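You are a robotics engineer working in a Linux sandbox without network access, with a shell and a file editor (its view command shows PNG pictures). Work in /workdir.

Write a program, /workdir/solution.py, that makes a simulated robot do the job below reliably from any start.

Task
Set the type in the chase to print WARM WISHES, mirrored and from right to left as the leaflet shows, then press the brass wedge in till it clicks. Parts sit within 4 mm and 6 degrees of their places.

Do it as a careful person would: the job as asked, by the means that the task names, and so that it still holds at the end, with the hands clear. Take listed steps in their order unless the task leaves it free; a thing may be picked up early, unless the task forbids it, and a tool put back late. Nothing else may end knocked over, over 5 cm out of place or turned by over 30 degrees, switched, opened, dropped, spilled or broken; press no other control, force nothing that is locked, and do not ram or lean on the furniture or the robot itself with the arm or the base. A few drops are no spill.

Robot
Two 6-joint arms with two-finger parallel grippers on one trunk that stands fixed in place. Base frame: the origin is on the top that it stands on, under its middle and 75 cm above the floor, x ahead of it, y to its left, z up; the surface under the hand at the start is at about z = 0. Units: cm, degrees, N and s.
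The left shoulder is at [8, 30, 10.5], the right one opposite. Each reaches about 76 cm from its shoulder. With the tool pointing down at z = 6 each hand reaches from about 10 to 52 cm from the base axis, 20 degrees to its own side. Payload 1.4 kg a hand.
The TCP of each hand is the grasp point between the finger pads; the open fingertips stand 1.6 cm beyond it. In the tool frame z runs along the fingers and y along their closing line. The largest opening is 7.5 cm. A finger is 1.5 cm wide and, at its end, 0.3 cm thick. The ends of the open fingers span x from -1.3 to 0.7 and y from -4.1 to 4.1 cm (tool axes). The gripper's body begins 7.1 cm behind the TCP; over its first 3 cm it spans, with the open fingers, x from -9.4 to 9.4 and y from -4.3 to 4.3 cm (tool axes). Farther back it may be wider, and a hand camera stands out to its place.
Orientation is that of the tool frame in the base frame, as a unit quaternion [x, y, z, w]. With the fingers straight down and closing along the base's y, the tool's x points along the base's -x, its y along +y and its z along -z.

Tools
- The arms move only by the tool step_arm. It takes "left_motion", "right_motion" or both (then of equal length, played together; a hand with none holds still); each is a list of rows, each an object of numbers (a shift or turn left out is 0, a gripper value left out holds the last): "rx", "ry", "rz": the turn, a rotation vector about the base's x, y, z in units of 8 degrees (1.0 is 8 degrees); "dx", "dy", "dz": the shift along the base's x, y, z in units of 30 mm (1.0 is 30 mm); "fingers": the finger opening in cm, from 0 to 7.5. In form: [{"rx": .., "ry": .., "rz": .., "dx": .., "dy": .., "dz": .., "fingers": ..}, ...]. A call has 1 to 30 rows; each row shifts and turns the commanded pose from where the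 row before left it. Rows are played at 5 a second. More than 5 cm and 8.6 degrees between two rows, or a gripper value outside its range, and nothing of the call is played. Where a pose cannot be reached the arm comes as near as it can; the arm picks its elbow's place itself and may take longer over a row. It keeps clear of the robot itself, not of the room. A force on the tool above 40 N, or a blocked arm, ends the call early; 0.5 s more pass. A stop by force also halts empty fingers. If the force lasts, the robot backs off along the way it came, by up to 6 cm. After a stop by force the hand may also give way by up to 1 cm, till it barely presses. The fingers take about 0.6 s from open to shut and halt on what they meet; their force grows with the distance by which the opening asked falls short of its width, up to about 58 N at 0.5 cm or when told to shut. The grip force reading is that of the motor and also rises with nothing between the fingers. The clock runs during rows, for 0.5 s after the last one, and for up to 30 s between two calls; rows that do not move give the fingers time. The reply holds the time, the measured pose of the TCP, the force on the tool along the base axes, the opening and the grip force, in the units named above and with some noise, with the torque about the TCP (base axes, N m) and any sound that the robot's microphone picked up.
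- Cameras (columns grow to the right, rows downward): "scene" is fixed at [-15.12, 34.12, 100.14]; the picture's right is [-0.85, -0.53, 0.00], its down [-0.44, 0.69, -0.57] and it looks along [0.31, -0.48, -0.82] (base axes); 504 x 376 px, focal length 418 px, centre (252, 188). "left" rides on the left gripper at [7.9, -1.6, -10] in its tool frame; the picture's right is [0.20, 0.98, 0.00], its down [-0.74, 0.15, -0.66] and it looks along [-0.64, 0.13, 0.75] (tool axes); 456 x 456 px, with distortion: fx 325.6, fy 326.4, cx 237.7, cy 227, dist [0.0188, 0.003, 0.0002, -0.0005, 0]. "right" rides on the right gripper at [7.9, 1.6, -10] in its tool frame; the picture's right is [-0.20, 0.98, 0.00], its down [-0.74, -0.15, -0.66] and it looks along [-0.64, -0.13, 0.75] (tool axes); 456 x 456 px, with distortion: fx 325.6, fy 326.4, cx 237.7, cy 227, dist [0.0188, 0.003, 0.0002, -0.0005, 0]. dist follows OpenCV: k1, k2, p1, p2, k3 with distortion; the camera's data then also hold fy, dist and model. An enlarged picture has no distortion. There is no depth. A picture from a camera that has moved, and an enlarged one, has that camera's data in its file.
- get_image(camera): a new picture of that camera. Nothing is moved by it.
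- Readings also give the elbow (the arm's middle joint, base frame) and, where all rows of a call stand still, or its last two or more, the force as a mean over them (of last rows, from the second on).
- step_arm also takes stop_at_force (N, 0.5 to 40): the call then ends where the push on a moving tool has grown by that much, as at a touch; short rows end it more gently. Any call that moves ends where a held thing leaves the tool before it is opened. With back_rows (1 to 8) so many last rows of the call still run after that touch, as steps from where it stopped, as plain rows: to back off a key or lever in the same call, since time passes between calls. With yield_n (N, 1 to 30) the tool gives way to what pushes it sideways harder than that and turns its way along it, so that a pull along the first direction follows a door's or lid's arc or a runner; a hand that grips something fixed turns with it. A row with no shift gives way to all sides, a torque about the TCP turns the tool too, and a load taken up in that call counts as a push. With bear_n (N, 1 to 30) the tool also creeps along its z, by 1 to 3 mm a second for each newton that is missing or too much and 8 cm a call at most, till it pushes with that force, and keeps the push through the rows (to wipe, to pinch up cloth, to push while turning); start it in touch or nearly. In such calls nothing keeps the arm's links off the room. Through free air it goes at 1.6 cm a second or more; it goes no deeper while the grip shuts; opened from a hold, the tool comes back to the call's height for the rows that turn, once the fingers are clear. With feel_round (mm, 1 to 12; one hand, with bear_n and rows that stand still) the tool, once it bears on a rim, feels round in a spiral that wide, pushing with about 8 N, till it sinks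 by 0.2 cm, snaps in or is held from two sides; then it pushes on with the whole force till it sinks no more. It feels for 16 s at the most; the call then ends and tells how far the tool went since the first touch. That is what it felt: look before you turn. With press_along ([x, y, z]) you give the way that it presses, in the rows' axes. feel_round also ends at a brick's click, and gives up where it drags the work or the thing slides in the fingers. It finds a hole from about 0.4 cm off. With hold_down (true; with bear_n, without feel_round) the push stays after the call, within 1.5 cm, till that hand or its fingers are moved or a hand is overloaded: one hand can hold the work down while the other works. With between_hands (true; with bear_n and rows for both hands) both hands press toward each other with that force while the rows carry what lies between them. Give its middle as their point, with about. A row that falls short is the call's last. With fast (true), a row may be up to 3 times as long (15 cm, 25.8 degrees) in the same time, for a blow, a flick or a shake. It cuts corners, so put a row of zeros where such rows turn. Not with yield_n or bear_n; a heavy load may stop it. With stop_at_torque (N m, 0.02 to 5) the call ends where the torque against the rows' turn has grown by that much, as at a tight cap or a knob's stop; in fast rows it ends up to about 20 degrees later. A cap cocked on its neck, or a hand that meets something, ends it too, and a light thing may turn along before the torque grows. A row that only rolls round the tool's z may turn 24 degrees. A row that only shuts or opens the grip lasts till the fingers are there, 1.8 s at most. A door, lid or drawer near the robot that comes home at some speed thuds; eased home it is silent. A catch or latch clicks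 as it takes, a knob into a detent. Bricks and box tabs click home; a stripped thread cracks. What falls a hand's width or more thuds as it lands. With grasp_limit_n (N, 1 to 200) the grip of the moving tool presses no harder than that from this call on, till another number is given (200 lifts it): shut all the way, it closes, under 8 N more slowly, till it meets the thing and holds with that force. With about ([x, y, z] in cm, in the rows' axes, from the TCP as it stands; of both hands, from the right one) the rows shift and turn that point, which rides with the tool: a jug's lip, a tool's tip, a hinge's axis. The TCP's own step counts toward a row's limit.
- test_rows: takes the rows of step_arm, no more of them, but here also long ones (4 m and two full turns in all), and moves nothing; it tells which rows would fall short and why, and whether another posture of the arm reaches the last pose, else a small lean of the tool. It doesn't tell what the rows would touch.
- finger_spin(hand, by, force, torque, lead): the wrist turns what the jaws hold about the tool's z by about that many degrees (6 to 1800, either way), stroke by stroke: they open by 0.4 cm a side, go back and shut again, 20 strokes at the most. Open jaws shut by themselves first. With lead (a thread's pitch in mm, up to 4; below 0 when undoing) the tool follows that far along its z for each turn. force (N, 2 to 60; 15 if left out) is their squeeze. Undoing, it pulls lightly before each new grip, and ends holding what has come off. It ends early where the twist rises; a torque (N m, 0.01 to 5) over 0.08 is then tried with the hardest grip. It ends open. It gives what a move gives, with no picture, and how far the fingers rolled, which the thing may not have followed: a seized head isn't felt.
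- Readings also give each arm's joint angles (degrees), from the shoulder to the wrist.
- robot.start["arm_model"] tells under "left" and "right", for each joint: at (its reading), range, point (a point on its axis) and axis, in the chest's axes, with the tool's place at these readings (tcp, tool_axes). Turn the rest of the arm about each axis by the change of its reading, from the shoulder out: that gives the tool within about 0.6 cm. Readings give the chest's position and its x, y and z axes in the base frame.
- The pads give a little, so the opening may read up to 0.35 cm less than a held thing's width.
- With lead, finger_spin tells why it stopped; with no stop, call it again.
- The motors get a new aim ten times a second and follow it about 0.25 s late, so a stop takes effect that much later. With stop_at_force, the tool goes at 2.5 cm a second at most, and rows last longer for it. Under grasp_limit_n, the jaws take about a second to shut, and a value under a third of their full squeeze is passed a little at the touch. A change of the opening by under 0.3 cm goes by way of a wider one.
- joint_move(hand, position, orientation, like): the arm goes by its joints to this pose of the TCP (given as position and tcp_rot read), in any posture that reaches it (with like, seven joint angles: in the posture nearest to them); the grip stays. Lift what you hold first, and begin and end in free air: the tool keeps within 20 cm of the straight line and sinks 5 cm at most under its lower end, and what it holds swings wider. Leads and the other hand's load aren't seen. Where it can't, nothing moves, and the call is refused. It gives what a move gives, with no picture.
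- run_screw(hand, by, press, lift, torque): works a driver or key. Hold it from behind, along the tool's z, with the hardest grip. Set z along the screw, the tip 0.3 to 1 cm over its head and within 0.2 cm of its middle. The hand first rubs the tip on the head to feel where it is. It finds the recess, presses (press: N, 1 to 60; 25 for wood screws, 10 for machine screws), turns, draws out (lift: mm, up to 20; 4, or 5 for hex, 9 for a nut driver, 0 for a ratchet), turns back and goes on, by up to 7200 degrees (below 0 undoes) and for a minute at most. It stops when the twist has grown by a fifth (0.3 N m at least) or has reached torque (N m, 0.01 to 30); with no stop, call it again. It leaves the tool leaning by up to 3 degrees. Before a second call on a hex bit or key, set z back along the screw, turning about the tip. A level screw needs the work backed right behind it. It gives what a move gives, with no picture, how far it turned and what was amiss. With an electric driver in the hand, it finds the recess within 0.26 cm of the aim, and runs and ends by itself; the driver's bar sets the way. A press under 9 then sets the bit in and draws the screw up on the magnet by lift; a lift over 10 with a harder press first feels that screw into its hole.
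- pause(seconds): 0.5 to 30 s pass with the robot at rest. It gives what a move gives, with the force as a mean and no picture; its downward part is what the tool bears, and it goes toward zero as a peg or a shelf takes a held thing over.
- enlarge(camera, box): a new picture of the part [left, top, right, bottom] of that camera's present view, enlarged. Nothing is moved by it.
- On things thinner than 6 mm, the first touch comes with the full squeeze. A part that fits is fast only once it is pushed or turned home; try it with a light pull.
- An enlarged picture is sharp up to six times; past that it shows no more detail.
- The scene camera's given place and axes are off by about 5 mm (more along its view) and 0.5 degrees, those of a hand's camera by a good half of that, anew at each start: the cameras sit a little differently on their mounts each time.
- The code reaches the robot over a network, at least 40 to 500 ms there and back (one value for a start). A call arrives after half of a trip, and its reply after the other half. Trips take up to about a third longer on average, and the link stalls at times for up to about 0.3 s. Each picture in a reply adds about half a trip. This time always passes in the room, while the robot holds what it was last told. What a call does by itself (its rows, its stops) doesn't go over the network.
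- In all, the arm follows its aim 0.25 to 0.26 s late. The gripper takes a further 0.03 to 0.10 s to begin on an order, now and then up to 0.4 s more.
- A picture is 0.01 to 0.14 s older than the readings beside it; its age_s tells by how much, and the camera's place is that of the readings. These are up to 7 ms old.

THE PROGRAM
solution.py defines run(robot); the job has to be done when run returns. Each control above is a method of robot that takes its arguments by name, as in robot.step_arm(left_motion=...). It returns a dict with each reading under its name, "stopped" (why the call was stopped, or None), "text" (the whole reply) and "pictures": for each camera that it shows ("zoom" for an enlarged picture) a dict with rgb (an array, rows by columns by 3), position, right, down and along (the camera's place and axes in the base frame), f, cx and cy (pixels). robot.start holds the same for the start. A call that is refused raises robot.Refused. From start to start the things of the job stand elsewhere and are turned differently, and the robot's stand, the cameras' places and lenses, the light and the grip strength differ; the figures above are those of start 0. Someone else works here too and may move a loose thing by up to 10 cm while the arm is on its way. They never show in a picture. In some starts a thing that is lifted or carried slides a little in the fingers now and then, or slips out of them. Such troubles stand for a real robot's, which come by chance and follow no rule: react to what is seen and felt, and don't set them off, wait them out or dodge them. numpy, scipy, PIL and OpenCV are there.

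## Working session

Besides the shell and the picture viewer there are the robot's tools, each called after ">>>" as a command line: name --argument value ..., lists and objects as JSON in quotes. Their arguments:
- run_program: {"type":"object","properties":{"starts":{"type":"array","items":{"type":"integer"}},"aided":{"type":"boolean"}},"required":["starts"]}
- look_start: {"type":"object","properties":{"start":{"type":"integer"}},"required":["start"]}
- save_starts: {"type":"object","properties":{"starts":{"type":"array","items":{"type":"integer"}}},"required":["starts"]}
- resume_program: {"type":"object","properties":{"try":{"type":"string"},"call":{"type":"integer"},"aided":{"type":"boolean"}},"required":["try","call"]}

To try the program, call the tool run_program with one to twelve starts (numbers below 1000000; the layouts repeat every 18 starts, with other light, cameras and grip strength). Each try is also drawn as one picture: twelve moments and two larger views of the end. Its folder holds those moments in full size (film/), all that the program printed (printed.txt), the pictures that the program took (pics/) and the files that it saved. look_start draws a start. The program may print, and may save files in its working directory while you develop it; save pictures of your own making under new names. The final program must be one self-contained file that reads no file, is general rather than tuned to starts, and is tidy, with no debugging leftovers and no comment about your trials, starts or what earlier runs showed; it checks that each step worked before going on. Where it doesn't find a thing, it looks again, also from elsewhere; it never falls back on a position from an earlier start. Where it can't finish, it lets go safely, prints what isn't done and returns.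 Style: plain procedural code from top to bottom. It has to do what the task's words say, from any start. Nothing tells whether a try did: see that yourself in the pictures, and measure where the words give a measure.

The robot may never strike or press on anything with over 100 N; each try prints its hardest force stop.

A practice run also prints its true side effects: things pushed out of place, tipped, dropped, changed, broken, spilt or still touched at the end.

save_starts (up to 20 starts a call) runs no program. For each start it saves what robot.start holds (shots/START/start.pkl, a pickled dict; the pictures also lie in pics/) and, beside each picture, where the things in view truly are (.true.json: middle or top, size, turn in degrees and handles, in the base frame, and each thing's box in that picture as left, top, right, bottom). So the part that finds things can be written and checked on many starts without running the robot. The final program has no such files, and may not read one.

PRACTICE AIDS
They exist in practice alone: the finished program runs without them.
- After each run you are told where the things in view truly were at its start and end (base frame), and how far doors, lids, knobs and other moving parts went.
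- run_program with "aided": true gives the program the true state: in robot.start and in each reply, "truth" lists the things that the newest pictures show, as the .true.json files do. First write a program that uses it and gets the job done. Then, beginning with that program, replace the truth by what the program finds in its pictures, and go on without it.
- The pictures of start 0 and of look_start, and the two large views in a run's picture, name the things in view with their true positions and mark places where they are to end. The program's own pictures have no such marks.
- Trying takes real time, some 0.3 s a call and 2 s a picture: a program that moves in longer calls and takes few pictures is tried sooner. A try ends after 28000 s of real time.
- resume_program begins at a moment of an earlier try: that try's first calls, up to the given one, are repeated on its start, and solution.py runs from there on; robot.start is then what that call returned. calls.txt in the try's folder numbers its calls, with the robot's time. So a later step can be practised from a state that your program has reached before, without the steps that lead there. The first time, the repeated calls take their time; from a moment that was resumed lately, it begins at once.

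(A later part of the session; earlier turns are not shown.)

```bash
cd /workdir && cat src/a_head.py src/b_arm.py
```

```text
"""Set WARM * WISHES in the type chase, mirrored from the START end, and press the wedge home.

Lengths are in cm, angles in degrees unless a name says otherwise. A pose is a 4 x 4 matrix.
A block's frame has its origin under its middle, x to the right of its mirrored glyph and y to the
glyph's top. The chase's frame has its origin under its middle, x toward START and y like a set block.
"""
from itertools import product

import cv2
import numpy as np
from scipy.optimize import least_squares
from scipy.spatial.transform import Rotation

HANDS = ("right", "left")
LINE = "WARM*WISHES"
WEDGE, CHASE, FINGERS = "wedge", "chase", "fingers"
EITHER_WAY = ("I", "*", WEDGE)
X, Y, Z = np.eye(3)

# Blocks: widths, and the glyphs' outlines (holes after a slash) in tenths of a mm.
WIDTH = {"W": 2.5, "A": 2.0, "R": 1.7, "M": 2.3, "*": 2.2, "I": 1.0, "S": 1.5, "H": 1.8, "E": 1.4,
         "O": 2.1, "N": 1.9, "T": 1.6, WEDGE: 1.4}
DEPTH, BODY, FACE, DRAFT = 2.6, 2.1, 2.3, 0.02
WEDGE_TOP, WEDGE_RINGS = 3.2, ((0.96, 2.55, 0.0), (1.36, 2.55, 0.85), (1.36, 2.55, 3.18))
GLYPHS = {
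    "W": "-105 100 -65 -100 -27 -100 0 50 27 -100 65 -100 105 100 73 100 46 -55 18 100 -18 100 -46 -55 -73 100",
    "A": "-21 100 -80 -100 -46 -100 -31 -48 31 -48 46 -100 80 -100 21 100 / 0 66 24 -17 -24 -17",
    "R": "-23 100 -45 85 -57 62 -57 28 -49 0 -27 -17 -65 -100 -32 -100 2 -25 34 -25 34 -100 65 -100 65 100"
         " / -13 69 34 69 34 7 -11 8 -26 23 -26 54",
    "M": "-95 100 -95 -100 -61 -100 -61 49 -14 -100 14 -100 61 49 61 -100 95 -100 95 100 44 100 0 -44 -44 100",
    "*": "15 -9 41 -9 58 -27 80 -21 99 0 80 21 58 27 41 9",
    "I": "-19 100 -19 -100 19 -100 19 100",
    "S": "-21 100 -44 84 -51 52 -26 47 -20 63 -11 71 9 72 23 61 23 45 16 27 -17 16 -42 5 -54 -24 -54 -55"
         " -46 -83 -23 -100 21 -100 46 -80 55 -47 30 -39 24 -59 8 -67 -14 -68 -29 -54 -27 -31 -14 -18"
         " 17 -9 41 7 49 35 48 62 40 85 18 100",
    "H": "-70 100 -70 -100 -36 -100 -36 -14 36 -14 36 -100 70 -100 70 100 36 100 36 20 -36 20 -36 100",
    "E": "-45 100 -45 70 25 70 25 17 -40 17 -40 -14 25 -14 25 -70 -50 -70 -50 -100 50 -100 50 100",
    "O": "-27 100 -66 73 -85 25 -85 -25 -66 -73 -27 -100 27 -100 66 -73 85 -25 85 25 66 73 27 100"
         " / -16 67 16 67 41 46 52 0 41 -46 16 -67 -16 -67 -41 -46 -52 0 -41 46",
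    "N": "74 100 32 100 -42 -50 -42 100 -74 100 -74 -100 -32 -100 42 50 42 -100 74 -100",
    "T": "-59 100 -59 70 -14 70 -14 -100 14 -100 14 70 59 70 59 100",
}

# The chase: half sizes of plate, rails and channel, and the heights of the channel's floor and the rails.
PLATE, RAILS, CHANNEL = (12.8, 3.95), (12.34, 2.36), (11.15, 1.36)
FLOOR, RAIL_TOP = 0.8, 1.8
INLAY = -11.75

# For each part: how far from tight it is set, so that the play in the line is shared out, and the last push along the
# channel that brings it into touch with the part before it or, for the wedge, with the far end.
EASE = (0.0,) * 9 + (0.13, 0.22, 0.45)
NUDGE = (0.35,) * 9 + (0.0, 0.0, -0.35)

# The sides and the rolls with which a part is tilted in between the rails.
ROLLS = np.array([(1, 17.0), (-1, 17.0), (1, 12.0), (-1, 12.0)])

# The gripper as balls in the tool frame: x, y (for a finger, outward from its pad), z and radius.
FINGER_BALLS = np.array([
    [0.3, 0.12, 1.35, 0.25], [-0.5, 0.12, 1.35, 0.25], [0.25, 0.18, 0.7, 0.36], [-0.9, 0.18, 0.7, 0.36],
    [0.15, 0.25, -0.2, 0.48], [-1.45, 0.25, -0.2, 0.48], [0.0, 0.5, -1.6, 0.7], [-2.4, 0.5, -1.6, 0.7],
    [-0.1, 0.9, -3.6, 1.0], [-3.7, 0.9, -3.3, 1.0], [-0.3, 1.3, -6.0, 1.4], [-5.6, 1.3, -5.3, 1.3],
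    [-8.3, 1.3, -6.2, 1.4]])
PALM_BALLS = np.array([
    [-0.6, -3.4, -7.5, 1.5], [-0.6, 3.4, -7.5, 1.5], [-8.2, -3.4, -7.5, 1.5], [-8.2, 3.4, -7.5, 1.5],
    [-7.6, 0, -9.5, 2.3], [-4.4, 0, -11.5, 3.2], [-4.4, 0, -16.4, 3.6]])
MAST_BALLS = np.array([[0, 0, 2, 5.2], [0, 0, 6.5, 4.0], [-15, -4, 65, 5], [-15, 4, 65, 5]]
                      + [[0.32 * (4 - z), 0, z, 2.9] for z in range(10, 62, 3)])
FINGER_EDGE = np.array([[-2.97, 0, -1.46], [-0.67, 0, 1.55], [0.46, 0, 1.57], [0.58, 0.22, 1.51], [0.6, 0.61, -0.77]])
TIP, WIDE_OPEN = 1.6, 7.5
FOOT_PLATE, CAMERA_BALL = np.array([2.2, 9.1, 4.45]), 19

# The map of the table: its cells, and the space between the arms that is taken to be free of tall things.
PITCH = 0.5
CELLS = np.stack(np.meshgrid(np.arange(-20, 80, PITCH), np.arange(-100, 70, PITCH), 0.0, indexing="ij"), -1)[:, :, 0]
CORE = (CELLS[..., 0] < 38) & (np.abs(CELLS[..., 1]) < 40)
LEAFLET_LEAN, TRAY_RIM = 0.27, 0.8


class Stuck(Exception):
    """The job cannot go on."""


class Slipped(Exception):
    """A part has left the fingers."""


# ---------------------------------------------------------------- poses

def frame(turn=None, place=(0, 0, 0)):
    turn = np.eye(3) if turn is None else np.asarray(turn)
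    pose = np.zeros(turn.shape[:-2] + (4, 4))
    pose[..., :3, :3], pose[..., :3, 3], pose[..., 3, 3] = turn, place, 1
    return pose


def shift(x=0.0, y=0.0, z=0.0):
    return frame(None, (x, y, z))


def spin(axis, degrees):
    """The turn about a unit axis through the origin; degrees may be an array."""
    angle = np.radians(degrees)[..., None, None]
    cross = np.cross(np.eye(3), axis)
    return frame(np.eye(3) + np.sin(angle) * cross + (1 - np.cos(angle)) * (cross @ cross))


def inverse(pose):
    return np.linalg.inv(pose)


def carry(pose, points):
    return np.asarray(points) @ np.swapaxes(pose[..., :3, :3], -1, -2) + (
        pose[..., None, :3, 3] if pose.ndim > 2 else pose[:3, 3])


def unit(vectors):
    return vectors / (np.linalg.norm(vectors, axis=-1, keepdims=True) + 1e-12)


def difference(goal, pose):
    """The shift and the rotation vector, in the base's axes, that take pose to goal."""
    turn = Rotation.from_matrix(goal[:3, :3] @ pose[:3, :3].T).as_rotvec(degrees=True)
    return np.r_[goal[:3, 3] - pose[:3, 3], turn]


def offset(step):
    return frame(Rotation.from_rotvec(step[3:], degrees=True).as_matrix(), step[:3])


def raised(pose, height):
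    return shift(z=height) @ pose


def heading(pose):
    return np.degrees(np.arctan2(pose[1, 0], pose[0, 0]))


def tilt(pose):
    return np.degrees(np.arccos(np.clip(pose[2, 2], -1, 1)))


def pointing_down(place, yaw=0.0, lean=0.0):
    """A tool pose. At yaw 0 the camera is on the robot's side; a positive lean tips the hand toward it."""
    return shift(*place) @ spin(Z, yaw) @ spin(Y, 180.0 - lean)


# ---------------------------------------------------------------- the arms

def arm_from(start, hand):
    """An arm's joints and its outline as balls, both in the posture of the start."""
    model, chest = start["arm_model"][hand], np.array(start["chest position"])
    used = [j for j, (low, high) in enumerate(model["range"]) if high > low]
    points, axes = np.array(model["point"])[used] + chest, unit(np.array(model["axis"])[used])
    tool = frame(np.array(model["tool_axes"]).T, model["tcp"] + chest)
    tool[:3, :3] = Rotation.from_matrix(tool[:3, :3]).as_matrix()
    wrist = carry(tool, PALM_BALLS[-1, :3])
    motor = wrist + 6.4 * unit(points[4] - wrist)
    balls = [(0, points[0] * [1, 1, 0] + 3 * Z, 4.2), (0, points[1], 4.2)]
    balls += [(1, points[1] + t * (points[2] - points[1]), r) for t, r in ((.25, 3.6), (.5, 3.6), (.75, 4), (1, 5.5))]
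    balls += [(2, points[2] + t * (points[3] - points[2]), 4.5) for t in (.25, .5, .75, 1)]
    balls += [(3, motor, 4.4), (3, (motor + points[3]) / 2, 4.0)]
    lens = inverse(pose_in(start, hand)) @ camera_of(start["pictures"][hand])
    palm = np.vstack([PALM_BALLS, np.r_[lens[:3, 3] + [0.8, 0, -0.9], 1.8], np.r_[lens[:3, 3] * [0.5, 0.7, 1.1], 1.2]])
    return {"used": used, "at": np.array(model["at"])[used], "range": np.array(model["range"])[used],
            "points": points, "axes": axes, "tool": tool, "balls": balls, "palm": palm,
            "slack": np.zeros(6), "given_lens": lens, "lens": lens, "held": None}


def links(arm, joints):
    """How far each link has moved from the posture of the start."""
    moved, chain = np.eye(4), []
    for j in range(6):
        turn = spin(arm["axes"][j], joints[..., j] - arm["at"][j])
        turn[..., :3, 3] = arm["points"][j] - turn[..., :3, :3] @ arm["points"][j]
        moved = moved @ turn
        chain.append(moved)
    return chain


def tool_at(arm, joints):
    return links(arm, joints)[5] @ arm["tool"]


def joints_for(arm, poses):
    """The joint angles for tool poses, and how many degrees they stay inside their ranges (-1: no reach)."""
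    poses = np.asarray(poses).reshape(-1, 4, 4)
    on_roll = arm["points"][5] + np.outer([0, 15], arm["axes"][5])
    goal = carry(poses @ inverse(arm["tool"]), on_roll)
    reach, rest = goal[:, 0] - arm["points"][0], on_roll[0] - arm["points"][0]
    joints = np.tile(arm["at"], (len(poses), 1))
    swing = np.arctan2(reach[:, 1], reach[:, 0]) - np.arctan2(rest[1], rest[0])
    joints[:, 0] += np.degrees(swing) * arm["axes"][0, 2]
    for _ in range(16):
        chain = links(arm, joints)
        here = carry(chain[4], on_roll)
        miss = (goal - here).reshape(-1, 6, 1)
        lever = np.stack([np.cross((chain[j][:, :3, :3] @ arm["axes"][j])[:, None],
                                   here - carry(chain[j], arm["points"][j:j + 1])).reshape(-1, 6)
                          for j in range(5)], axis=1)
        step = np.degrees(np.linalg.solve(lever @ lever.swapaxes(1, 2) + 0.3 * np.eye(5), lever @ miss)[..., 0])
        joints[:, :5] += step / np.maximum(1, np.abs(step).max(1, keepdims=True) / 20)
    tools = tool_at(arm, joints)
    along = np.sign(arm["axes"][5] @ arm["tool"][:3, 2])
    roll = np.arctan2((poses[:, :3, 0] * tools[:, :3, 1]).sum(1), (poses[:, :3, 0] * tools[:, :3, 0]).sum(1))
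    joints[:, 5] = (joints[:, 5] + along * np.degrees(roll) + 180) % 360 - 180
    read = joints - arm["slack"]
    spare = np.minimum(read - arm["range"][:, 0], arm["range"][:, 1] - read).min(1)
    return joints, np.where(np.abs(miss).max((1, 2)) < 0.03, spare, -1.0)


def pose_in(reply, hand):
    return frame(Rotation.from_quat(reply[hand + "_tcp_rot"]).as_matrix(), reply[hand + "_position"])


def camera_of(picture):
    axes = np.array([picture["right"], picture["down"], picture["along"]]).T
    return frame(Rotation.from_matrix(axes).as_matrix(), picture["position"])


def other_hand(hand):
    return HANDS[hand == "right"]


def read_pose(job, hand):
    return pose_in(job["now"], hand)


def read_joints(job, hand):
    return np.array(job["now"][hand + "_joint angles"])[job[hand]["used"]]


def true_joints(job, hand):
    return read_joints(job, hand) + job[hand]["slack"]


def correction(arm, joints):
    """What takes the tool's pose as read at these joint readings to its true pose."""
    return tool_at(arm, joints + arm["slack"]) @ inverse(tool_at(arm, joints))


def true_pose(job, hand):
    return correction(job[hand], read_joints(job, hand)) @ read_pose(job, hand)


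def opening(job, hand):
    return job["now"][hand + "_gripper_width"]


def is_holding(job, hand):
    held = job[hand]["held"]
    return held is not None and -0.4 < opening(job, hand) - held["width"] < 0.15


# ---------------------------------------------------------------- room to move

def hand_balls(arm, width):
    return np.vstack([arm["palm"]] + [(FINGER_BALLS + [0, width / 2, 0, 0]) * [1, side, 1, 1] for side in (1, -1)])


def outline(arm, joints, width, load=None):
    """Centres and radii of the balls that cover an arm, its fingers and, as the last ones, its load."""
    chain = links(arm, np.atleast_2d(joints))
    hand = np.vstack([hand_balls(arm, width)] + ([] if load is None else [np.r_[carry(load, 1.2 * Z), 1.5]]))
    centres = [carry(chain[link], centre[None]) for link, centre, _ in arm["balls"]]
    centres.append(carry(chain[5] @ arm["tool"], hand[:, :3]))
    return np.concatenate(centres, axis=1), np.r_[[ball[2] for ball in arm["balls"]], hand[:, 3]]


def gap_between(centres, radii, others, other_radii):
    squares = ((centres ** 2).sum(-1)[..., None] + (others ** 2).sum(-1)[..., None, :]
               - 2 * centres @ np.swapaxes(others, -1, -2))
    return (np.sqrt(np.maximum(squares, 0)) - radii[:, None] - other_radii).min((-1, -2))


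def on_map(grid, points):
    cell = np.clip(np.rint((points[..., :2] - CELLS[0, 0, :2]) / PITCH).astype(int), 0, np.array(CORE.shape) - 1)
    return grid[cell[..., 0], cell[..., 1]]


def wall_gap(job, points):
    """How far points are from the walls, the leaflets (they lean back) and all that has not been seen yet."""
    return on_map(job["room"], points - points[..., 2:] * LEAFLET_LEAN * X)


def balls_now(job, hand):
    centres, radii = outline(job[hand], true_joints(job, hand), opening(job, hand))
    return centres[0], radii


def room_gap(job, hand, joints, width, load=None, other_arm=True):
    """The least distance from the arm to walls and leaflets, and to the robot itself as its readings have it."""
    arm, other = job[hand], other_hand(hand)
    (true, radii), (read, _) = (outline(arm, joints - slack, width, load) for slack in (0, arm["slack"]))
    others, other_radii = outline(job[other], read_joints(job, other), opening(job, other))
    count = len(other_radii) if other_arm else 3
    own = radii[10:] + 0.6 * (np.arange(10, len(radii)) == CAMERA_BALL)
    plates = [np.maximum(np.abs(read[:, 10:] - job[side]["points"][0] * (X + Y)) - FOOT_PLATE, 0) for side in HANDS]
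    return np.min([gap_between(read[:, 10:], own, read[:, :5], radii[:5] + (0, 0.8, 0, 0, 0)) + 0.5,
                   (np.linalg.norm(plates, axis=-1) - radii[10:]).min((0, 2)) - 0.7,
                   gap_between(read, radii, MAST_BALLS[:, :3], MAST_BALLS[:, 3]) + 0.3,
                   gap_between(read, radii, others[0, :count], other_radii[:count] + 1.5 * (np.arange(count) > 2)) - 0.5,
                   (wall_gap(job, true[:, 4:]) - radii[4:]).min(1)], axis=0)


def table_gap(job, hand, tools, width, boxes):
    """The least distance from the hand to boxes, given as (pose, low corner, high corner), and to the trays' rims."""
    balls = hand_balls(job[hand], width)
    centres, radii = carry(tools, balls[:, :3]), balls[:, 3]
    gaps = [(centres[..., 2] - radii - np.where(balls[:, 2] > -1, -1.0, TRAY_RIM)).min(1)]
    for pose, low, high in boxes:
        local = carry(inverse(pose), centres)
        gaps.append((np.linalg.norm(local - np.clip(local, low, high), axis=-1) - radii).min(1))
    return np.min(gaps, axis=0)


def cruise_gap(job, hand, joints, other_arm=True):
    """Like room_gap for the hand as it is now, which must also stay above all that lies on the table."""
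    held, width = job[hand]["held"], opening(job, hand)
    load = None if held is None else held["in_hand"]
    centres, radii = outline(job[hand], joints, width, load)
    above = (centres[:, 6:, 2] - radii[6:]).min(1) - (3.6 if held else 6.5)
    return np.minimum(room_gap(job, hand, joints, width, load, other_arm), above)


def between(start, goal, degrees):
    return np.linspace(start, goal, int(np.abs(goal - start).max() / degrees) + 2)


def plan_way(job, hand, goal):
    """Joint postures that lead from the present one to goal with room to spare, or None."""
    arm, start = job[hand], true_joints(job, hand)
    ends = cruise_gap(job, hand, np.array([start, goal]))

    def free(*stations):
        way = np.vstack([between(a, b, 3) for a, b in zip(stations, stations[1:])])
        gone, left = (np.abs(way - end).max(1) for end in (start, goal))
        needed = np.minimum(1.5, np.minimum(ends[0] - 0.2 + 0.04 * gone, ends[1] - 0.2 + 0.04 * left))
        return (cruise_gap(job, hand, way) >= needed).all()

    if free(start, goal):
        return [start, goal]
    chance = np.random.default_rng(0)
    for spread in (8, 16, 30, 45):
        vias = start + (goal - start) * np.sort(chance.random((150, 2, 1)), axis=1)
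        vias += (chance.normal(size=(150, 1, 6)) + 0.5 * chance.normal(size=(150, 2, 6))) * spread * 0.8
        vias = np.clip(vias, arm["range"][:, 0] + arm["slack"] + 4, arm["range"][:, 1] + arm["slack"] - 4)
        vias[..., 4] = np.clip(vias[..., 4], 40, 140)
        vias = vias[(cruise_gap(job, hand, vias.reshape(-1, 6)).reshape(-1, 2) > 1.5).all(1)]
        detour = sum(np.linalg.norm(b - a, axis=-1) for a, b in
                     ((start, vias[:, 0]), (vias[:, 0], vias[:, 1]), (vias[:, 1], goal)))
        for first, second in vias[np.argsort(detour)][:60]:
            if free(start, first, second, goal):
                return [start, first, second, goal]
    return None


# ---------------------------------------------------------------- moving

def rows_of(steps):
    names = ("dx", "dy", "dz", "rx", "ry", "rz")
    return [dict(zip(names, (np.asarray(step) / [3, 3, 3, 8, 8, 8]).tolist())) for step in steps]


def play(job, hand, steps, fingers=None, **options):
    """Run steps (shift in cm, turn in degrees) as rows. Returns whether the robot stopped them short."""
    rows = rows_of(steps)
    if rows and fingers is not None:
        rows[0]["fingers"] = float(fingers)
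    for first in range(0, len(rows), 30):
        job["now"] = job["robot"].step_arm(**{hand + "_motion": rows[first:first + 30]}, **options)
        job["heard"] += [line for line in job["now"]["text"].splitlines() if line.startswith("heard")]
        if job[hand]["held"] and opening(job, hand) < job[hand]["held"]["width"] - 0.5:
            raise Slipped
        if job["now"]["stopped"] or "out of reach" in job["now"]["text"]:
            return True
    return False


def set_fingers(job, hand, width, **options):
    play(job, hand, np.zeros((3, 6)), width, **options)


def open_wide(job, hand):
    """Open the fingers as far as there is room for them."""
    for width in (WIDE_OPEN, 6.0, 4.5):
        if width < opening(job, hand) + 0.3 or room_gap(job, hand, true_joints(job, hand), width)[0] > 0.8:
            break
    if width > opening(job, hand) + 0.3:
        set_fingers(job, hand, width)


def move(job, hand, goal, pace=1.5, **options):
    """Go straight to a true pose, by at most pace cm a row. Returns whether the robot stopped it."""
    arm = job[hand]
    joints, spare = joints_for(arm, goal)
    read = joints[0] - arm["slack"] if spare[0] > -1 else read_joints(job, hand)
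    step = difference(inverse(correction(arm, read)) @ goal, read_pose(job, hand))
    count = int(max(np.linalg.norm(step[:3]) / pace, np.linalg.norm(step[3:]) / 5)) + 1
    return play(job, hand, [step / count] * count, **options)


def can_reach(job, hand, goal):
    """Ask the robot whether it would go straight to a pose that is near."""
    rows = rows_of([difference(goal, true_pose(job, hand))])
    return "short" not in job["robot"].test_rows(**{hand + "_motion": rows})["text"]


def is_at(job, hand, goal, cm, degrees):
    miss = difference(goal, true_pose(job, hand))
    return np.linalg.norm(miss[:3]) < cm and np.linalg.norm(miss[3:]) < degrees


def settle(job, hand, goal, cm=0.3, degrees=2.0, tries=3, **options):
    """Correct the pose until the readings agree with goal. Where something is in the way, the push is taken back."""
    for _ in range(tries):
        before = difference(goal, true_pose(job, hand))
        if is_at(job, hand, goal, cm, degrees) or move(job, hand, goal, **options):
            break
        after = difference(goal, true_pose(job, hand))
        if np.linalg.norm(after[:3]) > max(0.7, 0.75 * np.linalg.norm(before[:3])):
            play(job, hand, [-(before + after / 2) / 3] * 3)
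            return False
    return is_at(job, hand, goal, cm, degrees)


def travel(job, hand, goal, fingers=None):
    """Take the hand through free air to a true pose. Returns whether it got there."""
    arm = job[hand]
    joints, spare = joints_for(arm, goal)
    clear = spare[0] > 0 and room_gap(job, hand, joints, min(opening(job, hand), fingers or WIDE_OPEN))[0] > -0.6
    if clear and fingers and fingers < opening(job, hand) - 0.3:
        set_fingers(job, hand, fingers)
    way = plan_way(job, hand, joints[0]) if clear else None
    if way is None:
        return False
    postures = np.vstack([between(a, b, 0.7) for a, b in zip(way, way[1:])])
    poses = tool_at(arm, postures - arm["slack"])
    steps, last = [], read_pose(job, hand)
    for index, pose in enumerate(poses):
        step = difference(pose, last)
        ease = min(1.0, 0.35 + 0.05 * min(index, len(poses) - index))
        if np.linalg.norm(step[:3]) > 2.6 * ease or np.linalg.norm(step[3:]) > 6 * ease or index == len(poses) - 1:
            steps.append(step)
            last = pose
    centres, radii = outline(arm, postures[-1], opening(job, hand))
    wary = {"stop_at_force": 20} if (wall_gap(job, centres[0, 4:]) - radii[4:]).min() < 4 else {}
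    quick = max(0, len(steps) - 8) if wary else len(steps)
    if play(job, hand, steps[:quick], fingers) and job["now"]["stopped"] or play(job, hand, steps[quick:], fingers, **wary):
        return False
    return is_at(job, hand, goal, 0.6, 3) or is_at(job, hand, goal, 3, 10) and settle(job, hand, goal, 0.6, 3, **wary)


def step_aside(job, hand, lane, lane_radii):
    """Take an arm away from some balls."""
    arm, now = job[hand], true_joints(job, hand)

    def distance(joints):
        centres, radii = outline(arm, joints, WIDE_OPEN)
        return np.minimum(gap_between(centres[:, 3:], radii[3:], lane, lane_radii), 10)

    stands = ((20, 13, 0), (26, 13, 0), (35, 13, 0), (22, 22, 25), (30, 30, 45))
    poses = np.array([shift(*arm["points"][0, :2]) @ spin(Z, swing) @ pointing_down((reach, 0, height), lean=lean)
                      for swing, (reach, height, lean) in product(range(-105, 106, 15), stands)])
    joints, spare = joints_for(arm, poses)
    gain = distance(joints) - distance(now) - np.abs(joints - now).max(1) / 40
    gain[(spare < 4) | (cruise_gap(job, hand, joints) < 1.5)] = 0
    for index in np.argsort(-gain)[:6]:
        if gain[index] < 1.5 or travel(job, hand, poses[index]):
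            break


def make_way(job, hand, goal):
    """Take the other arm away from the postures by which this arm goes to a pose."""
    postures = np.linspace(true_joints(job, hand), joints_for(job[hand], goal)[0][0], 6)[1:]
    lane, radii = outline(job[hand], postures, WIDE_OPEN)
    step_aside(job, other_hand(hand), lane.reshape(-1, 3), np.tile(radii, len(postures)))
```

```bash
cd /workdir && cat src/e_know.py
```

```text
# ---------------------------------------------------------------- what is known of the table

def new_job(robot):
    """All that the program knows. The line holds the kinds and poses, in the chase's frame, of the blocks set."""
    job = {"robot": robot, "now": robot.start, "wood tones": {}, "sightings": [], "things": [], "chase": None,
           "shunned": [], "lost at": None, "heading": None, "heard": []}
    job.update({name: np.zeros(CORE.shape, bool) for name in ("table", "wood", "searched")})
    job.update({name: np.zeros(CORE.shape) for name in ("views", "votes")})
    job.update({hand: arm_from(robot.start, hand) for hand in HANDS})
    set_line(job, [])
    measure_room(job)
    return job


def place_of(thing):
    return middle_of(thing["kind"], thing["pose"])


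def apart(first, second):
    return np.linalg.norm((first - second)[..., :2], axis=-1)


def forget(job, thing):
    job["things"] = [other for other in job["things"] if other is not thing]


def over_chase(job, points, margin=0.0):
    if job["chase"] is None:
        return np.zeros(np.shape(points)[:-1], bool)
    return (np.abs(carry(inverse(job["chase"]["pose"]), points)[..., :2]) < np.add(PLATE, margin)).all(-1)


def measure_room(job):
    """Whatever large area has not been seen to be table counts as a wall."""
    unseen = ~(job["table"] | CORE | over_chase(job, CELLS, 1.5))
    tall = cv2.morphologyEx(unseen.astype(np.uint8), cv2.MORPH_OPEN, np.ones((int(8 / PITCH) + 1,) * 2))
    job["room"] = PITCH * (cv2.distanceTransform(1 - tall, cv2.DIST_L2, 5) - cv2.distanceTransform(tall, cv2.DIST_L2, 5))


def is_calibrated(job, camera):
    return camera == "scene" or any(seen["camera"] == camera for seen in job["sightings"])


def chart(job, view):
    """Enter in the map the wood and the trays that a picture shows, short of their far borders. Near and steep sights count most."""
    slant, doubt = (64, 1.6) if view["camera"] == "scene" else (70, 0.4)
    sight = table_in_sight(view, slant=slant) & table_in_sight(view, CELLS + doubt * Z, 80)
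    wood, tray = (sample(view, layer, CELLS) > 0.6 for layer in ("wood", "tray"))
    beyond = sum(sample(view, layer, CELLS + doubt * Z) for layer in ("wood", "tray")) > 0.6
    table = cv2.morphologyEx(((wood | tray) & beyond & sight).astype(np.uint8), cv2.MORPH_OPEN, np.ones((3, 3)))
    labels = cv2.connectedComponents(table)[1]
    joined = np.isin(labels, labels[(job["room"] > 0) & (table > 0)])
    weight = eye_of(view)[2] ** 2 / np.linalg.norm(CELLS - eye_of(view), axis=-1) ** 4
    job["views"] += weight * sight
    job["votes"] += weight * joined
    job["table"] = job["votes"] > 0.4 * job["views"]
    job["wood"] |= joined & wood
    measure_room(job)


def record(job, found, before=None):
    """Turn a fit into a thing. Near sights of upright things are kept to learn the arms' errors from."""
    view = found["view"]
    thing = {key: found[key] for key in ("kind", "pose", "score")}
    thing.update({key: view[key] for key in ("camera", "joints", "read")})
    thing.update(local=inverse(view["pose"]) @ found["pose"], scale=scale_at(view, found["pose"][:3, 3]),
                 sure=found["sure"] if "sure" in found else is_sure(found), before=before, looks=0,
                 evidence=before["evidence"] if before else 0.0)
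    if view["camera"] != "scene" and thing["sure"] and tilt(thing["pose"]) < 12 and (
            found["sight"] > 0.45 if thing["kind"] == CHASE else thing["scale"] > 15):
        job["sightings"].append(thing)
    return thing


def sighted_poses(job, things):
    cameras = np.array([thing["read"] for thing in things])
    for hand in HANDS:
        own = [index for index, thing in enumerate(things) if thing["camera"] == hand]
        if own:
            joints = np.array([things[index]["joints"] for index in own])
            cameras[own] = placed_camera(job, {"camera": hand, "read": cameras[own], "joints": joints})
    return cameras @ np.array([thing["local"] for thing in things])


def calibrate(job, hand):
    """Find the errors of the joint readings with which things stand level on the table and stay where they were."""
    arm, seen = job[hand], [thing for thing in job["sightings"] if thing["camera"] == hand][-60:]
    if not seen:
        return
    earlier = [thing["before"] or thing for thing in seen]
    cm, degrees = np.array([(0.15 + 4 / thing["scale"], 0.6 if thing["kind"] == CHASE else 0.5 + 30 / thing["scale"])
                            for thing in seen]).T
    earlier_cm = np.array([1.5 if thing["camera"] == "scene" else 0.15 + 4 / thing["scale"] for thing in earlier])

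    def misses(slack):
        arm["slack"] = slack
        poses, before = sighted_poses(job, seen), sighted_poses(job, earlier)
        turned = np.degrees(np.cross(before[:, :3, 0], poses[:, :3, 0])[:, 2])
        return np.r_[slack / [1.2, 1.5, 1.5, 2, 2, 3], (poses[:, 2, 3] - 0.1) / (cm + 0.1), turned / (degrees + 0.5),
                     (np.degrees(poses[:, :2, 2]).T / degrees).ravel(),
                     ((poses - before)[:, :3, 3].T / np.hypot(cm, earlier_cm)).ravel()]

    arm["slack"] = least_squares(misses, arm["slack"], loss="soft_l1", max_nfev=12).x
    for thing in job["things"] + [job["chase"]]:
        if thing and thing["camera"] == hand:
            thing["pose"] = sighted_poses(job, [thing])[0]


def calibrate_lens(job, hand):
    """Find where the camera sits on the hand, from the open fingertips in its picture."""
    view = look(job, hand)
    view.update(pose=job[hand]["given_lens"], clear=np.ones_like(view["clear"]))
    fits = [fit(view, FINGERS, np.eye(4), np.repeat([cm, 0.3], 3), np.eye(4)) for cm in (0.3, 0.5, 0.8)]
    found = max(filter(None, fits), key=lambda item: item["body"], default=None)
    if found and found["body"] > 0.72:
        job[hand]["lens"] = inverse(found["pose"]) @ job[hand]["given_lens"]
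        return True
    return False


def set_line(job, line):
    job["line"] = line
    SHAPES[CHASE] = filled_chase(line)


def sight_chase(job, view, reach, load=()):
    """Find the chase again, within reach of where it was. Returns whether it is there."""
    old = job["chase"]["pose"]
    starts, spread = [old], np.repeat([min(reach, 0.45), min(2.5 * reach, 1.3)], 3)
    if reach > 0.5:
        turns = old @ spin(Z, np.arange(-3 * reach, 3.1 * reach, 1.5))
        starts += [pose for _, _, pose in guesses(view, {CHASE: turns}, carry(old, 1.3 * Z), reach, 0.25)[:3]]
    others = [(pose, low - 0.15, high + 0.25) for pose, low, high in load]
    nearest = shift(np.clip(carry(inverse(old), tool_in(job, view)[:3, 3])[0], -10, 10), 0, FLOOR)
    fits = filter(None, [fit(view, CHASE, pose, spread, pose @ nearest, others, 0.07) for pose in starts])
    found = max(fits, key=lambda item: item["score"] - 1.5 * apart(item["pose"][:3, 3], old[:3, 3]), default=None)
    say("   chase", reach, f2(found), found and difference(inverse(old) @ found["pose"], np.eye(4)))
    if found is None or found["body"] < 0.52 or found["sight"] < 0.12:
        return False
    job["chase"] = record(job, {**found, "sure": True}, job["chase"])
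    return True


def in_line(job, points, margin):
    """Which points are at the blocks already set, or at the brass inlay."""
    if job["chase"] is None:
        return np.zeros(np.shape(points)[:-1], bool)
    local = carry(inverse(job["chase"]["pose"]), points)
    end = min([pose[0, 3] - WIDTH[kind] / 2 for kind, pose in job["line"]], default=np.inf)
    along = (local[..., 0] > end) | (local[..., 0] < INLAY + 0.5)
    return along & (np.abs(local[..., 1]) < CHANNEL[1] + margin) & over_chase(job, points)


def inherit(job, found):
    """Take a fit for the known thing of its kind that is nearest, if it has not been moved."""
    twins = [thing for thing in job["things"] if thing["kind"] == found["kind"] and thing["sure"]]
    known = min(twins, key=lambda thing: apart(place_of(thing), place_of(found)), default=None)
    if known is None or apart(place_of(known), place_of(found)) > 3.5:
        return None
    turned = Rotation.from_matrix((inverse(known["pose"]) @ found["pose"])[:3, :3]).as_rotvec(degrees=True)
    if found["kind"] in (*"I*ONSH", WEDGE) and abs(turned[2]) > 160:
        if found["kind"] in "SH" and known["evidence"] < 0.5:
            return None
        found["pose"] = found["pose"] @ spin(Z, 180)
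    return known if np.linalg.norm(difference(known["pose"], found["pose"])[3:]) < 15 else None


def notice(job, view):
    """Bring the map and the things up to date with a picture."""
    read_colours(job, view)
    if is_calibrated(job, view["camera"]):
        chart(job, view)
    if job["chase"] and job["chase"]["sure"]:
        if (table_in_sight(view, slant=50) & over_chase(job, CELLS)).sum() * PITCH ** 2 > 110 and view["camera"] != "scene":
            sight_chase(job, view, 3)
    else:
        spots = ([job["chase"]["pose"][:3, 3]] if job["chase"] else []) + grey_spots(view)
        for found in filter(None, (find_chase(view, spot, 9, job["heading"]) for spot in spots)):
            job["chase"] = record(job, found)
            break
    scales = view["f"] / np.linalg.norm(CELLS - eye_of(view), axis=-1)
    sight = table_in_sight(view, CELLS + 1.5 * Z, 62) & (scales > 6)
    where = sight & (job["room"] > -6) & (CELLS[..., 0] > -8) & ~in_line(job, CELLS, 0.6)
    tan, fresh = view["tan"].copy(), []
    for _ in range(20):
        spot = next_spot(view, tan, where)
        if spot is None:
            break
        found = recognise(view, spot)
        if found and (is_sure(found) or found["body"] > 0.66 and found["tan"] > 0.6):
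            tan[silhouette(view, found["kind"], found["pose"], 0.4)] = 0
            if not in_line(job, place_of(found), 0.2) and all(apart(place_of(found), place_of(new)) > 1 for new in fresh):
                fresh.append(record(job, found, inherit(job, found)))
        cv2.circle(tan, project(view, spot).astype(int).tolist(), int(1.3 * scale_at(view, spot)), 0, -1)
    plain = cv2.erode((sight & table_in_sight(view, slant=55)).astype(np.uint8), np.ones((int(4 / PITCH) + 1,) * 2)) > 0
    job["searched"] |= plain
    any_tan = cv2.GaussianBlur(sample(view, "tan", CELLS + 1.5 * Z), (0, 0), 1.2 / PITCH) > 0.1
    for old in list(job["things"]):
        place = place_of(old)
        near = [new for new in fresh if new["before"] is old or apart(place_of(new), place) < 1.6
                or new["kind"] == old["kind"] and apart(place_of(new), place) < 3.5]
        coarser = (view["camera"] == "scene" != old["camera"] and old["sure"]
                   and any(new["kind"] == old["kind"] and apart(place_of(new), place) < 2.5 for new in near))
        if not coarser and (any(new["sure"] or not old["sure"] for new in near) or on_map(plain & ~any_tan, place)):
            forget(job, old)
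            for new in near:
                new["looks"] = old["looks"]
        else:
            fresh = [new for new in fresh if not any(new is other for other in near)]
    job["things"] = [thing for thing in job["things"] + fresh if not in_line(job, place_of(thing), 0.2)]


def survey(job):
    """Go over the table with the scene camera."""
    whole = look(job, "scene")
    notice(job, whole)
    for x, y in product((12, 42), (-20, -52, 12, 40)):
        point = np.array([x, y, 0.0])
        if (table_in_sight(whole) & (apart(CELLS, point) < 15) & (job["room"] > 0)).sum() > 150:
            notice(job, look(job, "scene", point, 38))


def glance(job, hand, point, span):
    """Look at a point from where the hand is."""
    known = is_calibrated(job, hand)
    view = look(job, hand, point, span)
    notice(job, view)
    calibrate(job, hand)
    if is_calibrated(job, hand) and not known:
        chart(job, {**view, "pose": placed_camera(job, view)})


def inspect(job, point, hands=HANDS, distance=20.0, span=16.0, **wishes):
    """Look at a point with a hand's camera. Returns that hand, or None."""
    hand = aim(job, hands, point, distance, **wishes)
    if hand:
        glance(job, hand, point, span)
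    return hand


def oversee(job, point, span):
    """Look at a point with the scene camera, with the arms out of its way. Returns whether it is in that picture."""
    lens = job["robot"].start["pictures"]["scene"]
    pixel = project({"pose": camera_of(lens), "f": lens["f"], "centre": (lens["cx"], lens["cy"])}, point)
    if (pixel < 8).any() or (pixel > np.array(lens["rgb"].shape[1::-1]) - 8).any():
        return False
    for hand in HANDS:
        step_aside(job, hand, np.linspace(point, (point + lens["position"]) / 2, 16), np.zeros(16))
    notice(job, look(job, "scene", point, span))
    return True


def search(job, near, radius=200.0, from_above=True):
    """Look at one more part of the table that has not been searched, near a point. Returns whether there was one."""
    reach = np.minimum(*(apart(CELLS, job[hand]["points"][0]) for hand in HANDS))
    left = ~job["searched"] & (reach > 6) & (reach < 62) & (CELLS[..., 0] > -3) & (job["room"] > -5)
    left &= (apart(CELLS, near) < radius) & (apart(CELLS, np.zeros(3)) > 7)
    worth = cv2.GaussianBlur((left * np.where(job["room"] > 0, 1, 0.4)).astype(np.float32), (0, 0), 3 / PITCH)
    worth *= left * (worth > 0.12) / (1 + apart(CELLS, near) / 15)
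    if worth.max() <= 0:
        return False
    point = CELLS[np.unravel_index(worth.argmax(), worth.shape)]
    say("   search", point)
    if not (from_above and oversee(job, point, 34) and on_map(job["searched"], point)):
        inspect(job, point, distance=27, span=60, slant=22)
    job["searched"] |= apart(CELLS, point) < 4
    return True


def lose(job, point):
    """Note that a part has got away near a point, so that the table around it is searched again."""
    job["searched"] &= apart(CELLS, point) > 15
    job["lost at"] = point * (X + Y)


def examine(job, thing):
    """Look at a thing from near: from above, and then from its sides in turn. One that is not there is forgotten."""
    place, turn = place_of(thing), thing["looks"] % 5
    level = thing["pose"][:3, np.abs(thing["pose"][2, :3]).argmin()]
    toward = spin(Z, np.degrees(np.arctan2(level[1], level[0])) % 90 + 90 * turn)[:3, 0]
    thing["looks"] += 1
    near = inspect(job, place, **({"slant": 45, "toward": toward} if turn and not thing["sure"] else {}))
    if not near:
        oversee(job, place, 20)
    elif thing["sure"] and on_map(job["room"], place) < 12:
        view = look(job, near)
        read_colours(job, view)
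        chart(job, view)
    if any(other is thing for other in job["things"]) and (near and not thing["sure"] or thing["looks"] > 2):
        forget(job, thing)
    if thing["sure"] and not any(other["kind"] == thing["kind"] and apart(place_of(other), place) < 4 for other in job["things"]):
        lose(job, place)


def take_for_hidden(job, thing, kind):
    """Try whether a block that shows no glyph from any side is of this kind, lying on its face."""
    place = place_of(thing)
    thing["looks"] += 1
    hand = aim(job, HANDS, place, 20, slant=30)
    if hand:
        view = look(job, hand, place, 12)
        read_colours(job, view)
        found, best = identify(view, place, [kind], UPRIGHT @ spin(X, 180)), recognise(view, place)
        say("   hidden", f2(found, ("sight", "body", "score", "tan")), f2(best))
        if found and best and not is_sure(best) and found["body"] > 0.66 and found["score"] > best["score"] - 1.5:
            forget(job, thing)
            job["things"].append({**record(job, found), "sure": True})


def locate(job, kind):
    """A thing of this kind, seen from near if that can be done. The table is searched three times for it."""
    rounds = 0
    for _ in range(150):
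        alike = [place_of(thing) for thing in job["things"] if thing["kind"] == kind]
        near = job["lost at"] if job["lost at"] is not None else (alike + [job["chase"]["pose"][:3, 3]])[0]
        on_table = [thing for thing in job["things"] if on_map(job["room"], place_of(thing)) > -4 * thing["sure"]]
        sure = [thing for thing in on_table if thing["sure"] and thing["kind"] == kind and thing["looks"] < 7]
        unsure = sorted((thing for thing in on_table if not thing["sure"] and thing["looks"] < 6), key=lambda thing: (
            thing["looks"] > 0, thing["kind"] != kind, apart(place_of(thing), near) / 10 - thing["score"]))
        likely = [thing for thing in unsure if thing["looks"] == 0 or thing["scale"] > 15 and thing["score"] > 2.5 and thing["looks"] < 5]
        if sure:
            thing = min(sure, key=lambda item: item["looks"] / 3 - min(item["score"], 6))
            if thing["scale"] > 15 and (thing["camera"] != "scene" or thing["looks"]) or thing["looks"] > 1:
                return thing
            say("   examine", kind, place_of(thing), thing["score"], thing["scale"])
            examine(job, thing)
        elif likely:
            say("   examine unsure", likely[0]["kind"], place_of(likely[0]), likely[0]["score"], likely[0]["looks"])
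            examine(job, likely[0])
        elif any(thing["looks"] == 5 and thing["scale"] > 15 for thing in unsure) and job["lost at"] is not None:
            take_for_hidden(job, next(thing for thing in unsure if thing["looks"] == 5 and thing["scale"] > 15), kind)
        elif search(job, near, from_above=rounds != 1):
            continue
        elif unsure:
            say("   examine unsure", unsure[0]["kind"], place_of(unsure[0]), unsure[0]["score"], unsure[0]["looks"])
            take_for_hidden(job, unsure[0], kind) if unsure[0]["looks"] == 5 else examine(job, unsure[0])
        elif rounds < 2:
            rounds += 1
            job["searched"][:] = False
            job["things"] = [{**thing, "looks": 0} for thing in on_table if thing["sure"]]
        else:
            break
    raise Stuck(f"no part {kind} is to be found")


def locate_chase(job, hands=HANDS):
    """Find the chase, and see from above which end is which."""
    for attempt in range(16):
        if job["chase"] is None:
            if not search(job, np.array([28.0, 0, 0]) if job["lost at"] is None else job["lost at"]):
                job["searched"][:] = False
            continue
        old = job["chase"]
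        old["sure"] = False
        side = {"slant": 25, "toward": (old["pose"] @ spin(Z, 90 * attempt))[:3, 0]} if attempt else {}
        inspect(job, old["pose"][:3, 3], hands, distance=30, span=45, **side)
        if job["chase"]["sure"]:
            job["heading"] = heading(job["chase"]["pose"])
            return
        if job["chase"] is old and attempt % 3 == 2:
            lose(job, old["pose"][:3, 3])
            job["chase"] = None
        hands = HANDS
    raise Stuck("the chase is not to be found")
```

```bash
cd /workdir && cat src/f_plan.py
```

```text
# ---------------------------------------------------------------- choosing grips and places

FACES = np.array([np.eye(4), spin(Y, 90), spin(Y, -90), spin(X, 90), spin(X, -90), spin(X, 180)])
TURNS_TO_GO = (0, 1, 1, 1, 1, 2)
LEANS = (0, 14, -12, 26, -24, 36, -31, 43)
HOVER, SPREAD = 6.0, 1.7


def face_of(pose):
    """Which of the six ways to lie is nearest to a pose; 0 is upright."""
    return int(np.argmax(FACES[:, 2, :3] @ pose[2, :3]))


def levelled(kind, pose):
    """A thing's pose without the small tilt and depth that are only errors of sight."""
    up = pose[:3, :3] @ FACES[face_of(pose), 2, :3]
    if up[2] < np.cos(np.radians(9)):
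        return pose
    turn = offset(np.r_[0, 0, 0, np.degrees(np.cross(up, Z))]) @ pose
    flat = resting(kind, turn, middle_of(kind, pose))
    return raised(flat, max(0.0, (middle_of(kind, pose) - middle_of(kind, flat))[2]))


def grips_on(kind, face):
    """The ways to grip a thing that lies on a face.

    A grip for the line closes across the block's depth, stays above the rails and off the block before it.
    """
    grips = []
    for quarter, lean in product(range(4), LEANS):
        stand = resting(kind, spin(Z, 90 * quarter) @ FACES[face], np.zeros(3))
        long, thick, high = np.abs(stand[:3, :3]) @ np.minimum(SHAPES[kind]["size"], WEDGE_TOP if kind == WEDGE else [9, 9, BODY])
        tool = spin(Y, 180 - lean)
        finger = carry(tool, FINGER_EDGE)[:, ::2]
        tip = high - (1.45 if kind == WEDGE else 0.85) if face == 0 else max(0.3, high / 2 - 0.5)
        place = np.array([0, tip - finger[:, 1].min()])
        pad, low = (cv2.intersectConvexConvex(np.float32(finger + place), np.float32(ring(9, top, 0)[:, :2]))[1][:, 0]
                    for top in (high, BODY))
        place[0] = -(pad[:, 0].mean() if face == 0 else finger[1:4:2, 0].mean())
        for_line = face == 0 and quarter % 2 == 0
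        if for_line:
            place[0] -= stand[0, 0] * max(0, ((low[:, 0] + place[0]) * stand[0, 0]).max() - long / 2 + 0.1)
        area = cv2.intersectConvexConvex(np.float32(finger + place), np.float32(ring(long / 2, high, 0)[:, :2]))[0]
        if area > 0.4:
            tool = shift(place[0], 0, place[1]) @ tool
            flipped = face_of(spin(Y, 90 * np.sign(lean)) @ stand) if abs(lean) > 30 else face
            grips.append({"kind": kind, "in_hand": inverse(tool) @ stand, "width": thick, "lean": lean, "face": face,
                          "flipped": flipped if TURNS_TO_GO[flipped] < TURNS_TO_GO[face] else None,
                          "for_line": for_line, "loose": False, "cost": abs(lean) / 20 + 4 * max(0, 1 - area)})
    return grips


def obstacles(job, point, but=None):
    """The boxes of all that lies near a point."""
    things = [(thing["kind"], thing["pose"]) for thing in job["things"] if thing is not but and (thing["sure"] or thing["scale"] > 15)]
    things = [(kind, levelled(kind, pose)) for kind, pose in things if apart(pose[:3, 3], point).min() < 18]
    return [box for kind, pose in things + [(CHASE, job["chase"]["pose"])] for box in boxes_of(kind, pose)]


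def reach_cost(job, hand, tools, width, boxes, lift=0.0):
    """How awkward it is to bring the hand down to each of these poses; infinite where it cannot be done."""
    arm, cost = job[hand], np.full(len(tools), np.inf)
    gaps = table_gap(job, hand, raised(tools, lift), width, boxes)
    good = np.flatnonzero((gaps > 0.02) & (carry(tools, FINGER_EDGE)[..., 2].min(1) > 0.15)
                          & (apart(tools[:, :3, 3], arm["points"][0]) < 68))
    cost[good] = 2 * np.clip(0.6 - gaps[good], 0, 1)
    for height in (0, HOVER):
        if len(good):
            joints, spare = joints_for(arm, raised(tools[good], height))
            room = room_gap(job, hand, joints, width, other_arm=False)
            cost[good] += np.clip(14 - spare, 0, 14) / 6 + np.clip(3 - room, 0, 3) ** 2 / 4 + 6 * np.clip(1.2 - room, 0, 1)
            cost[good[(spare < 3) | (room < 0.2)]] = np.inf
            good = good[np.isfinite(cost[good])]
    for shunned_hand, tool in job["shunned"]:
        alike = (np.abs(tools[:, :3, 3] - tool[:3, 3]).max(1) < 2) & (np.abs(tools - tool)[:, :3, :3].max((1, 2)) < 0.15)
        cost[alike] += 10 * (shunned_hand == hand)
    return cost


def line_end(job):
    """Where the line would end if it were tight."""
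    return CHANNEL[0] - sum(WIDTH[kind] for kind, _ in job["line"])


def next_slot(job, kind):
    """Where the next part goes, in the chase's frame."""
    return shift(line_end(job) - WIDTH[kind] / 2 - EASE[len(job["line"])], 0, FLOOR)


def entry_of(kind, slot):
    """Where a part goes down between the rails: clear of the part before it and of the far end."""
    behind = slot[0, 3] - WIDTH[kind] / 2 + CHANNEL[0]
    return shift(0.08 if kind == WEDGE else -min(1.2, behind / 2)) @ slot


def line_grips(job, kind):
    """The grips with which a part can be set into its slot, each with its hand, its slot and its cost."""
    slot, options = next_slot(job, kind), [grip for grip in grips_on(kind, 0) if grip["for_line"]]
    pose, grips = job["chase"]["pose"] @ entry_of(kind, slot), []
    tools = np.array([pose @ inverse(grip["in_hand"]) for grip in options])
    for hand in HANDS:
        costs = reach_cost(job, hand, tools, DEPTH + 0.8, obstacles(job, pose[:3, 3]), 0.35)
        grips += [{**grip, "hand": hand, "slot": slot, "cost": grip["cost"] + cost + max(0, abs(grip["lean"]) - 26) / 2.5}
                  for grip, cost in zip(options, costs) if cost < np.inf]
    if kind in EITHER_WAY:
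        grips += [{**grip, "in_hand": grip["in_hand"] @ spin(Z, 180), "slot": slot @ spin(Z, 180)} for grip in grips]
    return grips


def any_grips(kind, face):
    return [{**grip, "hand": hand} for hand in HANDS for grip in grips_on(kind, face)]


def loose_grips(job, kind, pose, boxes):
    """The best few grips from above that are not square to a thing, for one that lies askew or close to a wall."""
    yaw, lean, roll, higher = np.array(list(product(range(0, 360, 12), LEANS, (0, 18, -18, 30, -30), (-0.6, -0.1, 0.4)))).T
    tools, size = spin(Z, yaw) @ spin(Y, 180 - lean) @ spin(X, roll), SHAPES[kind]["size"]
    across, slope = np.abs(tools[:, :3, 1] @ pose[:3, :3]), np.abs(tools[:, 2, 1])
    widths = np.ceil(across @ size * 2) / 2 - 0.9
    finger, middle = carry(tools, FINGER_EDGE), middle_of(kind, pose)
    tips = np.maximum(middle[2] + higher, 0.3 + slope * (widths + SPREAD) / 2)
    tools[:, :3, 3] = (middle - finger[:, 1:4:2].mean(1)) * (X + Y) + (tips - finger[..., 2].min(1))[:, None] * Z
    overlap = middle[2] + np.abs(pose[2, :3]) @ size / 2 - tips - slope * size[across.argmax(1)] / 2
    own = 5 + np.degrees(np.arccos(across.max(1).clip(0, 1))) / 6 + np.abs(lean) / 20 + 3 * np.clip(1.5 - overlap, 0, 2)
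    grips = []
    for hand, width in product(HANDS, np.unique(widths)):
        alike = np.flatnonzero((widths == width) & (overlap > 0.45))
        costs = own[alike] + reach_cost(job, hand, tools[alike], width + SPREAD, boxes)
        grips += [(cost, {"kind": kind, "hand": hand, "in_hand": inverse(tools[index]) @ pose, "width": width,
                          "lean": lean[index], "roll": roll[index], "flipped": None, "loose": True, "cost": own[index]})
                  for cost, index in zip(costs, alike) if cost < np.inf]
    return [grip for _, grip in sorted(grips, key=lambda item: item[0])[:8]]


def grip_costs(job, grips, poses, boxes):
    """For each grip and each pose of the thing, the cost of holding it so."""
    return np.array([grip["cost"] + reach_cost(job, grip["hand"], poses @ inverse(grip["in_hand"]), grip["width"] + SPREAD, boxes)
                     for grip in grips]).reshape(len(grips), len(poses))


def free_spots(job, near):
    """Points on bare wood with room around them, the ones nearest to a point first."""
    bare = cv2.distanceTransform(job["wood"].astype(np.uint8), cv2.DIST_L2, 5) * PITCH
    free = (bare > 2.5) & (job["room"] > 8) & ~over_chase(job, CELLS, 4.5)
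    for thing in job["things"]:
        free &= apart(CELLS, place_of(thing)) > 6.5
    reach = [apart(CELLS, job[hand]["points"][0]) for hand in HANDS]
    cost = apart(CELLS, near) + 2 * np.abs(np.minimum(*reach) - 31) + np.clip(np.maximum(*reach) - 45, 0, 12)
    cost[~free] = np.inf
    spots = []
    while len(spots) < 12 and cost.min() < np.inf:
        spots.append(CELLS[np.unravel_index(cost.argmin(), cost.shape)])
        cost[apart(CELLS, spots[-1]) < 5] = np.inf
    return np.array(spots)


def plan_move(job, thing):
    """The next move for a thing as (grip, pose to put it down in), or None. The pose is None for the line.

    A thing that cannot go into the line at once is put where it lies better, and turned toward upright.
    """
    kind = thing["kind"]
    pose, place = levelled(kind, thing["pose"]), place_of(thing)
    face, boxes = face_of(pose), obstacles(job, place, thing)
    to_line = line_grips(job, kind)
    best = np.inf, None
    if face == 0 and to_line:
        costs = grip_costs(job, to_line, pose[None], boxes)[:, 0]
        if costs.min() < np.inf:
            best = costs.min() - 4, (to_line[costs.argmin()], None)
        if best[0] < min(grip["cost"] for grip in to_line):
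            return best[1]
    grips = any_grips(kind, face)
    costs = grip_costs(job, grips, pose[None], boxes)[:, 0]
    if costs.min() > 9:
        grips += loose_grips(job, kind, pose, boxes)
        costs = grip_costs(job, grips, pose[None], boxes)[:, 0]
    spots = free_spots(job, (place + job["chase"]["pose"][:3, 3]) / 2)
    if not len(spots):
        return best[1]
    spots = np.repeat(spots, 12, axis=0)
    turns, boxes = spin(Z, np.arange(len(spots)) * 30.0), obstacles(job, spots, thing)
    onward = {}
    for rank, index in enumerate(np.argsort(costs)[:np.isfinite(costs).sum()]):
        grip = grips[index]
        ends = [(face, 0)] * (rank < 8) + [(grip["flipped"], short) for short in (0, 7, 13, 19) if grip["flipped"] is not None]
        for end, short in ends:
            if end not in onward:
                useful = to_line if end == 0 else [item for item in any_grips(kind, end) if item["flipped"] is not None]
                later = grip_costs(job, useful, resting(kind, turns @ FACES[end], spots), boxes)
                onward[end] = 25 * TURNS_TO_GO[end] + later.min(0, initial=15)
            lag = spin(grip["in_hand"][1, :3], -short * np.sign(grip["lean"]))
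            puts = resting(kind, turns @ (pose if grip["loose"] else FACES[end] @ lag), spots)
            total = (costs[index] + short / 3 + onward[end] + np.arange(len(spots)) / 150
                     + grip_costs(job, [grip], puts, boxes)[0])
            if total.min() < best[0]:
                best = total.min(), (grip, puts[total.argmin()])
    return best[1]
```

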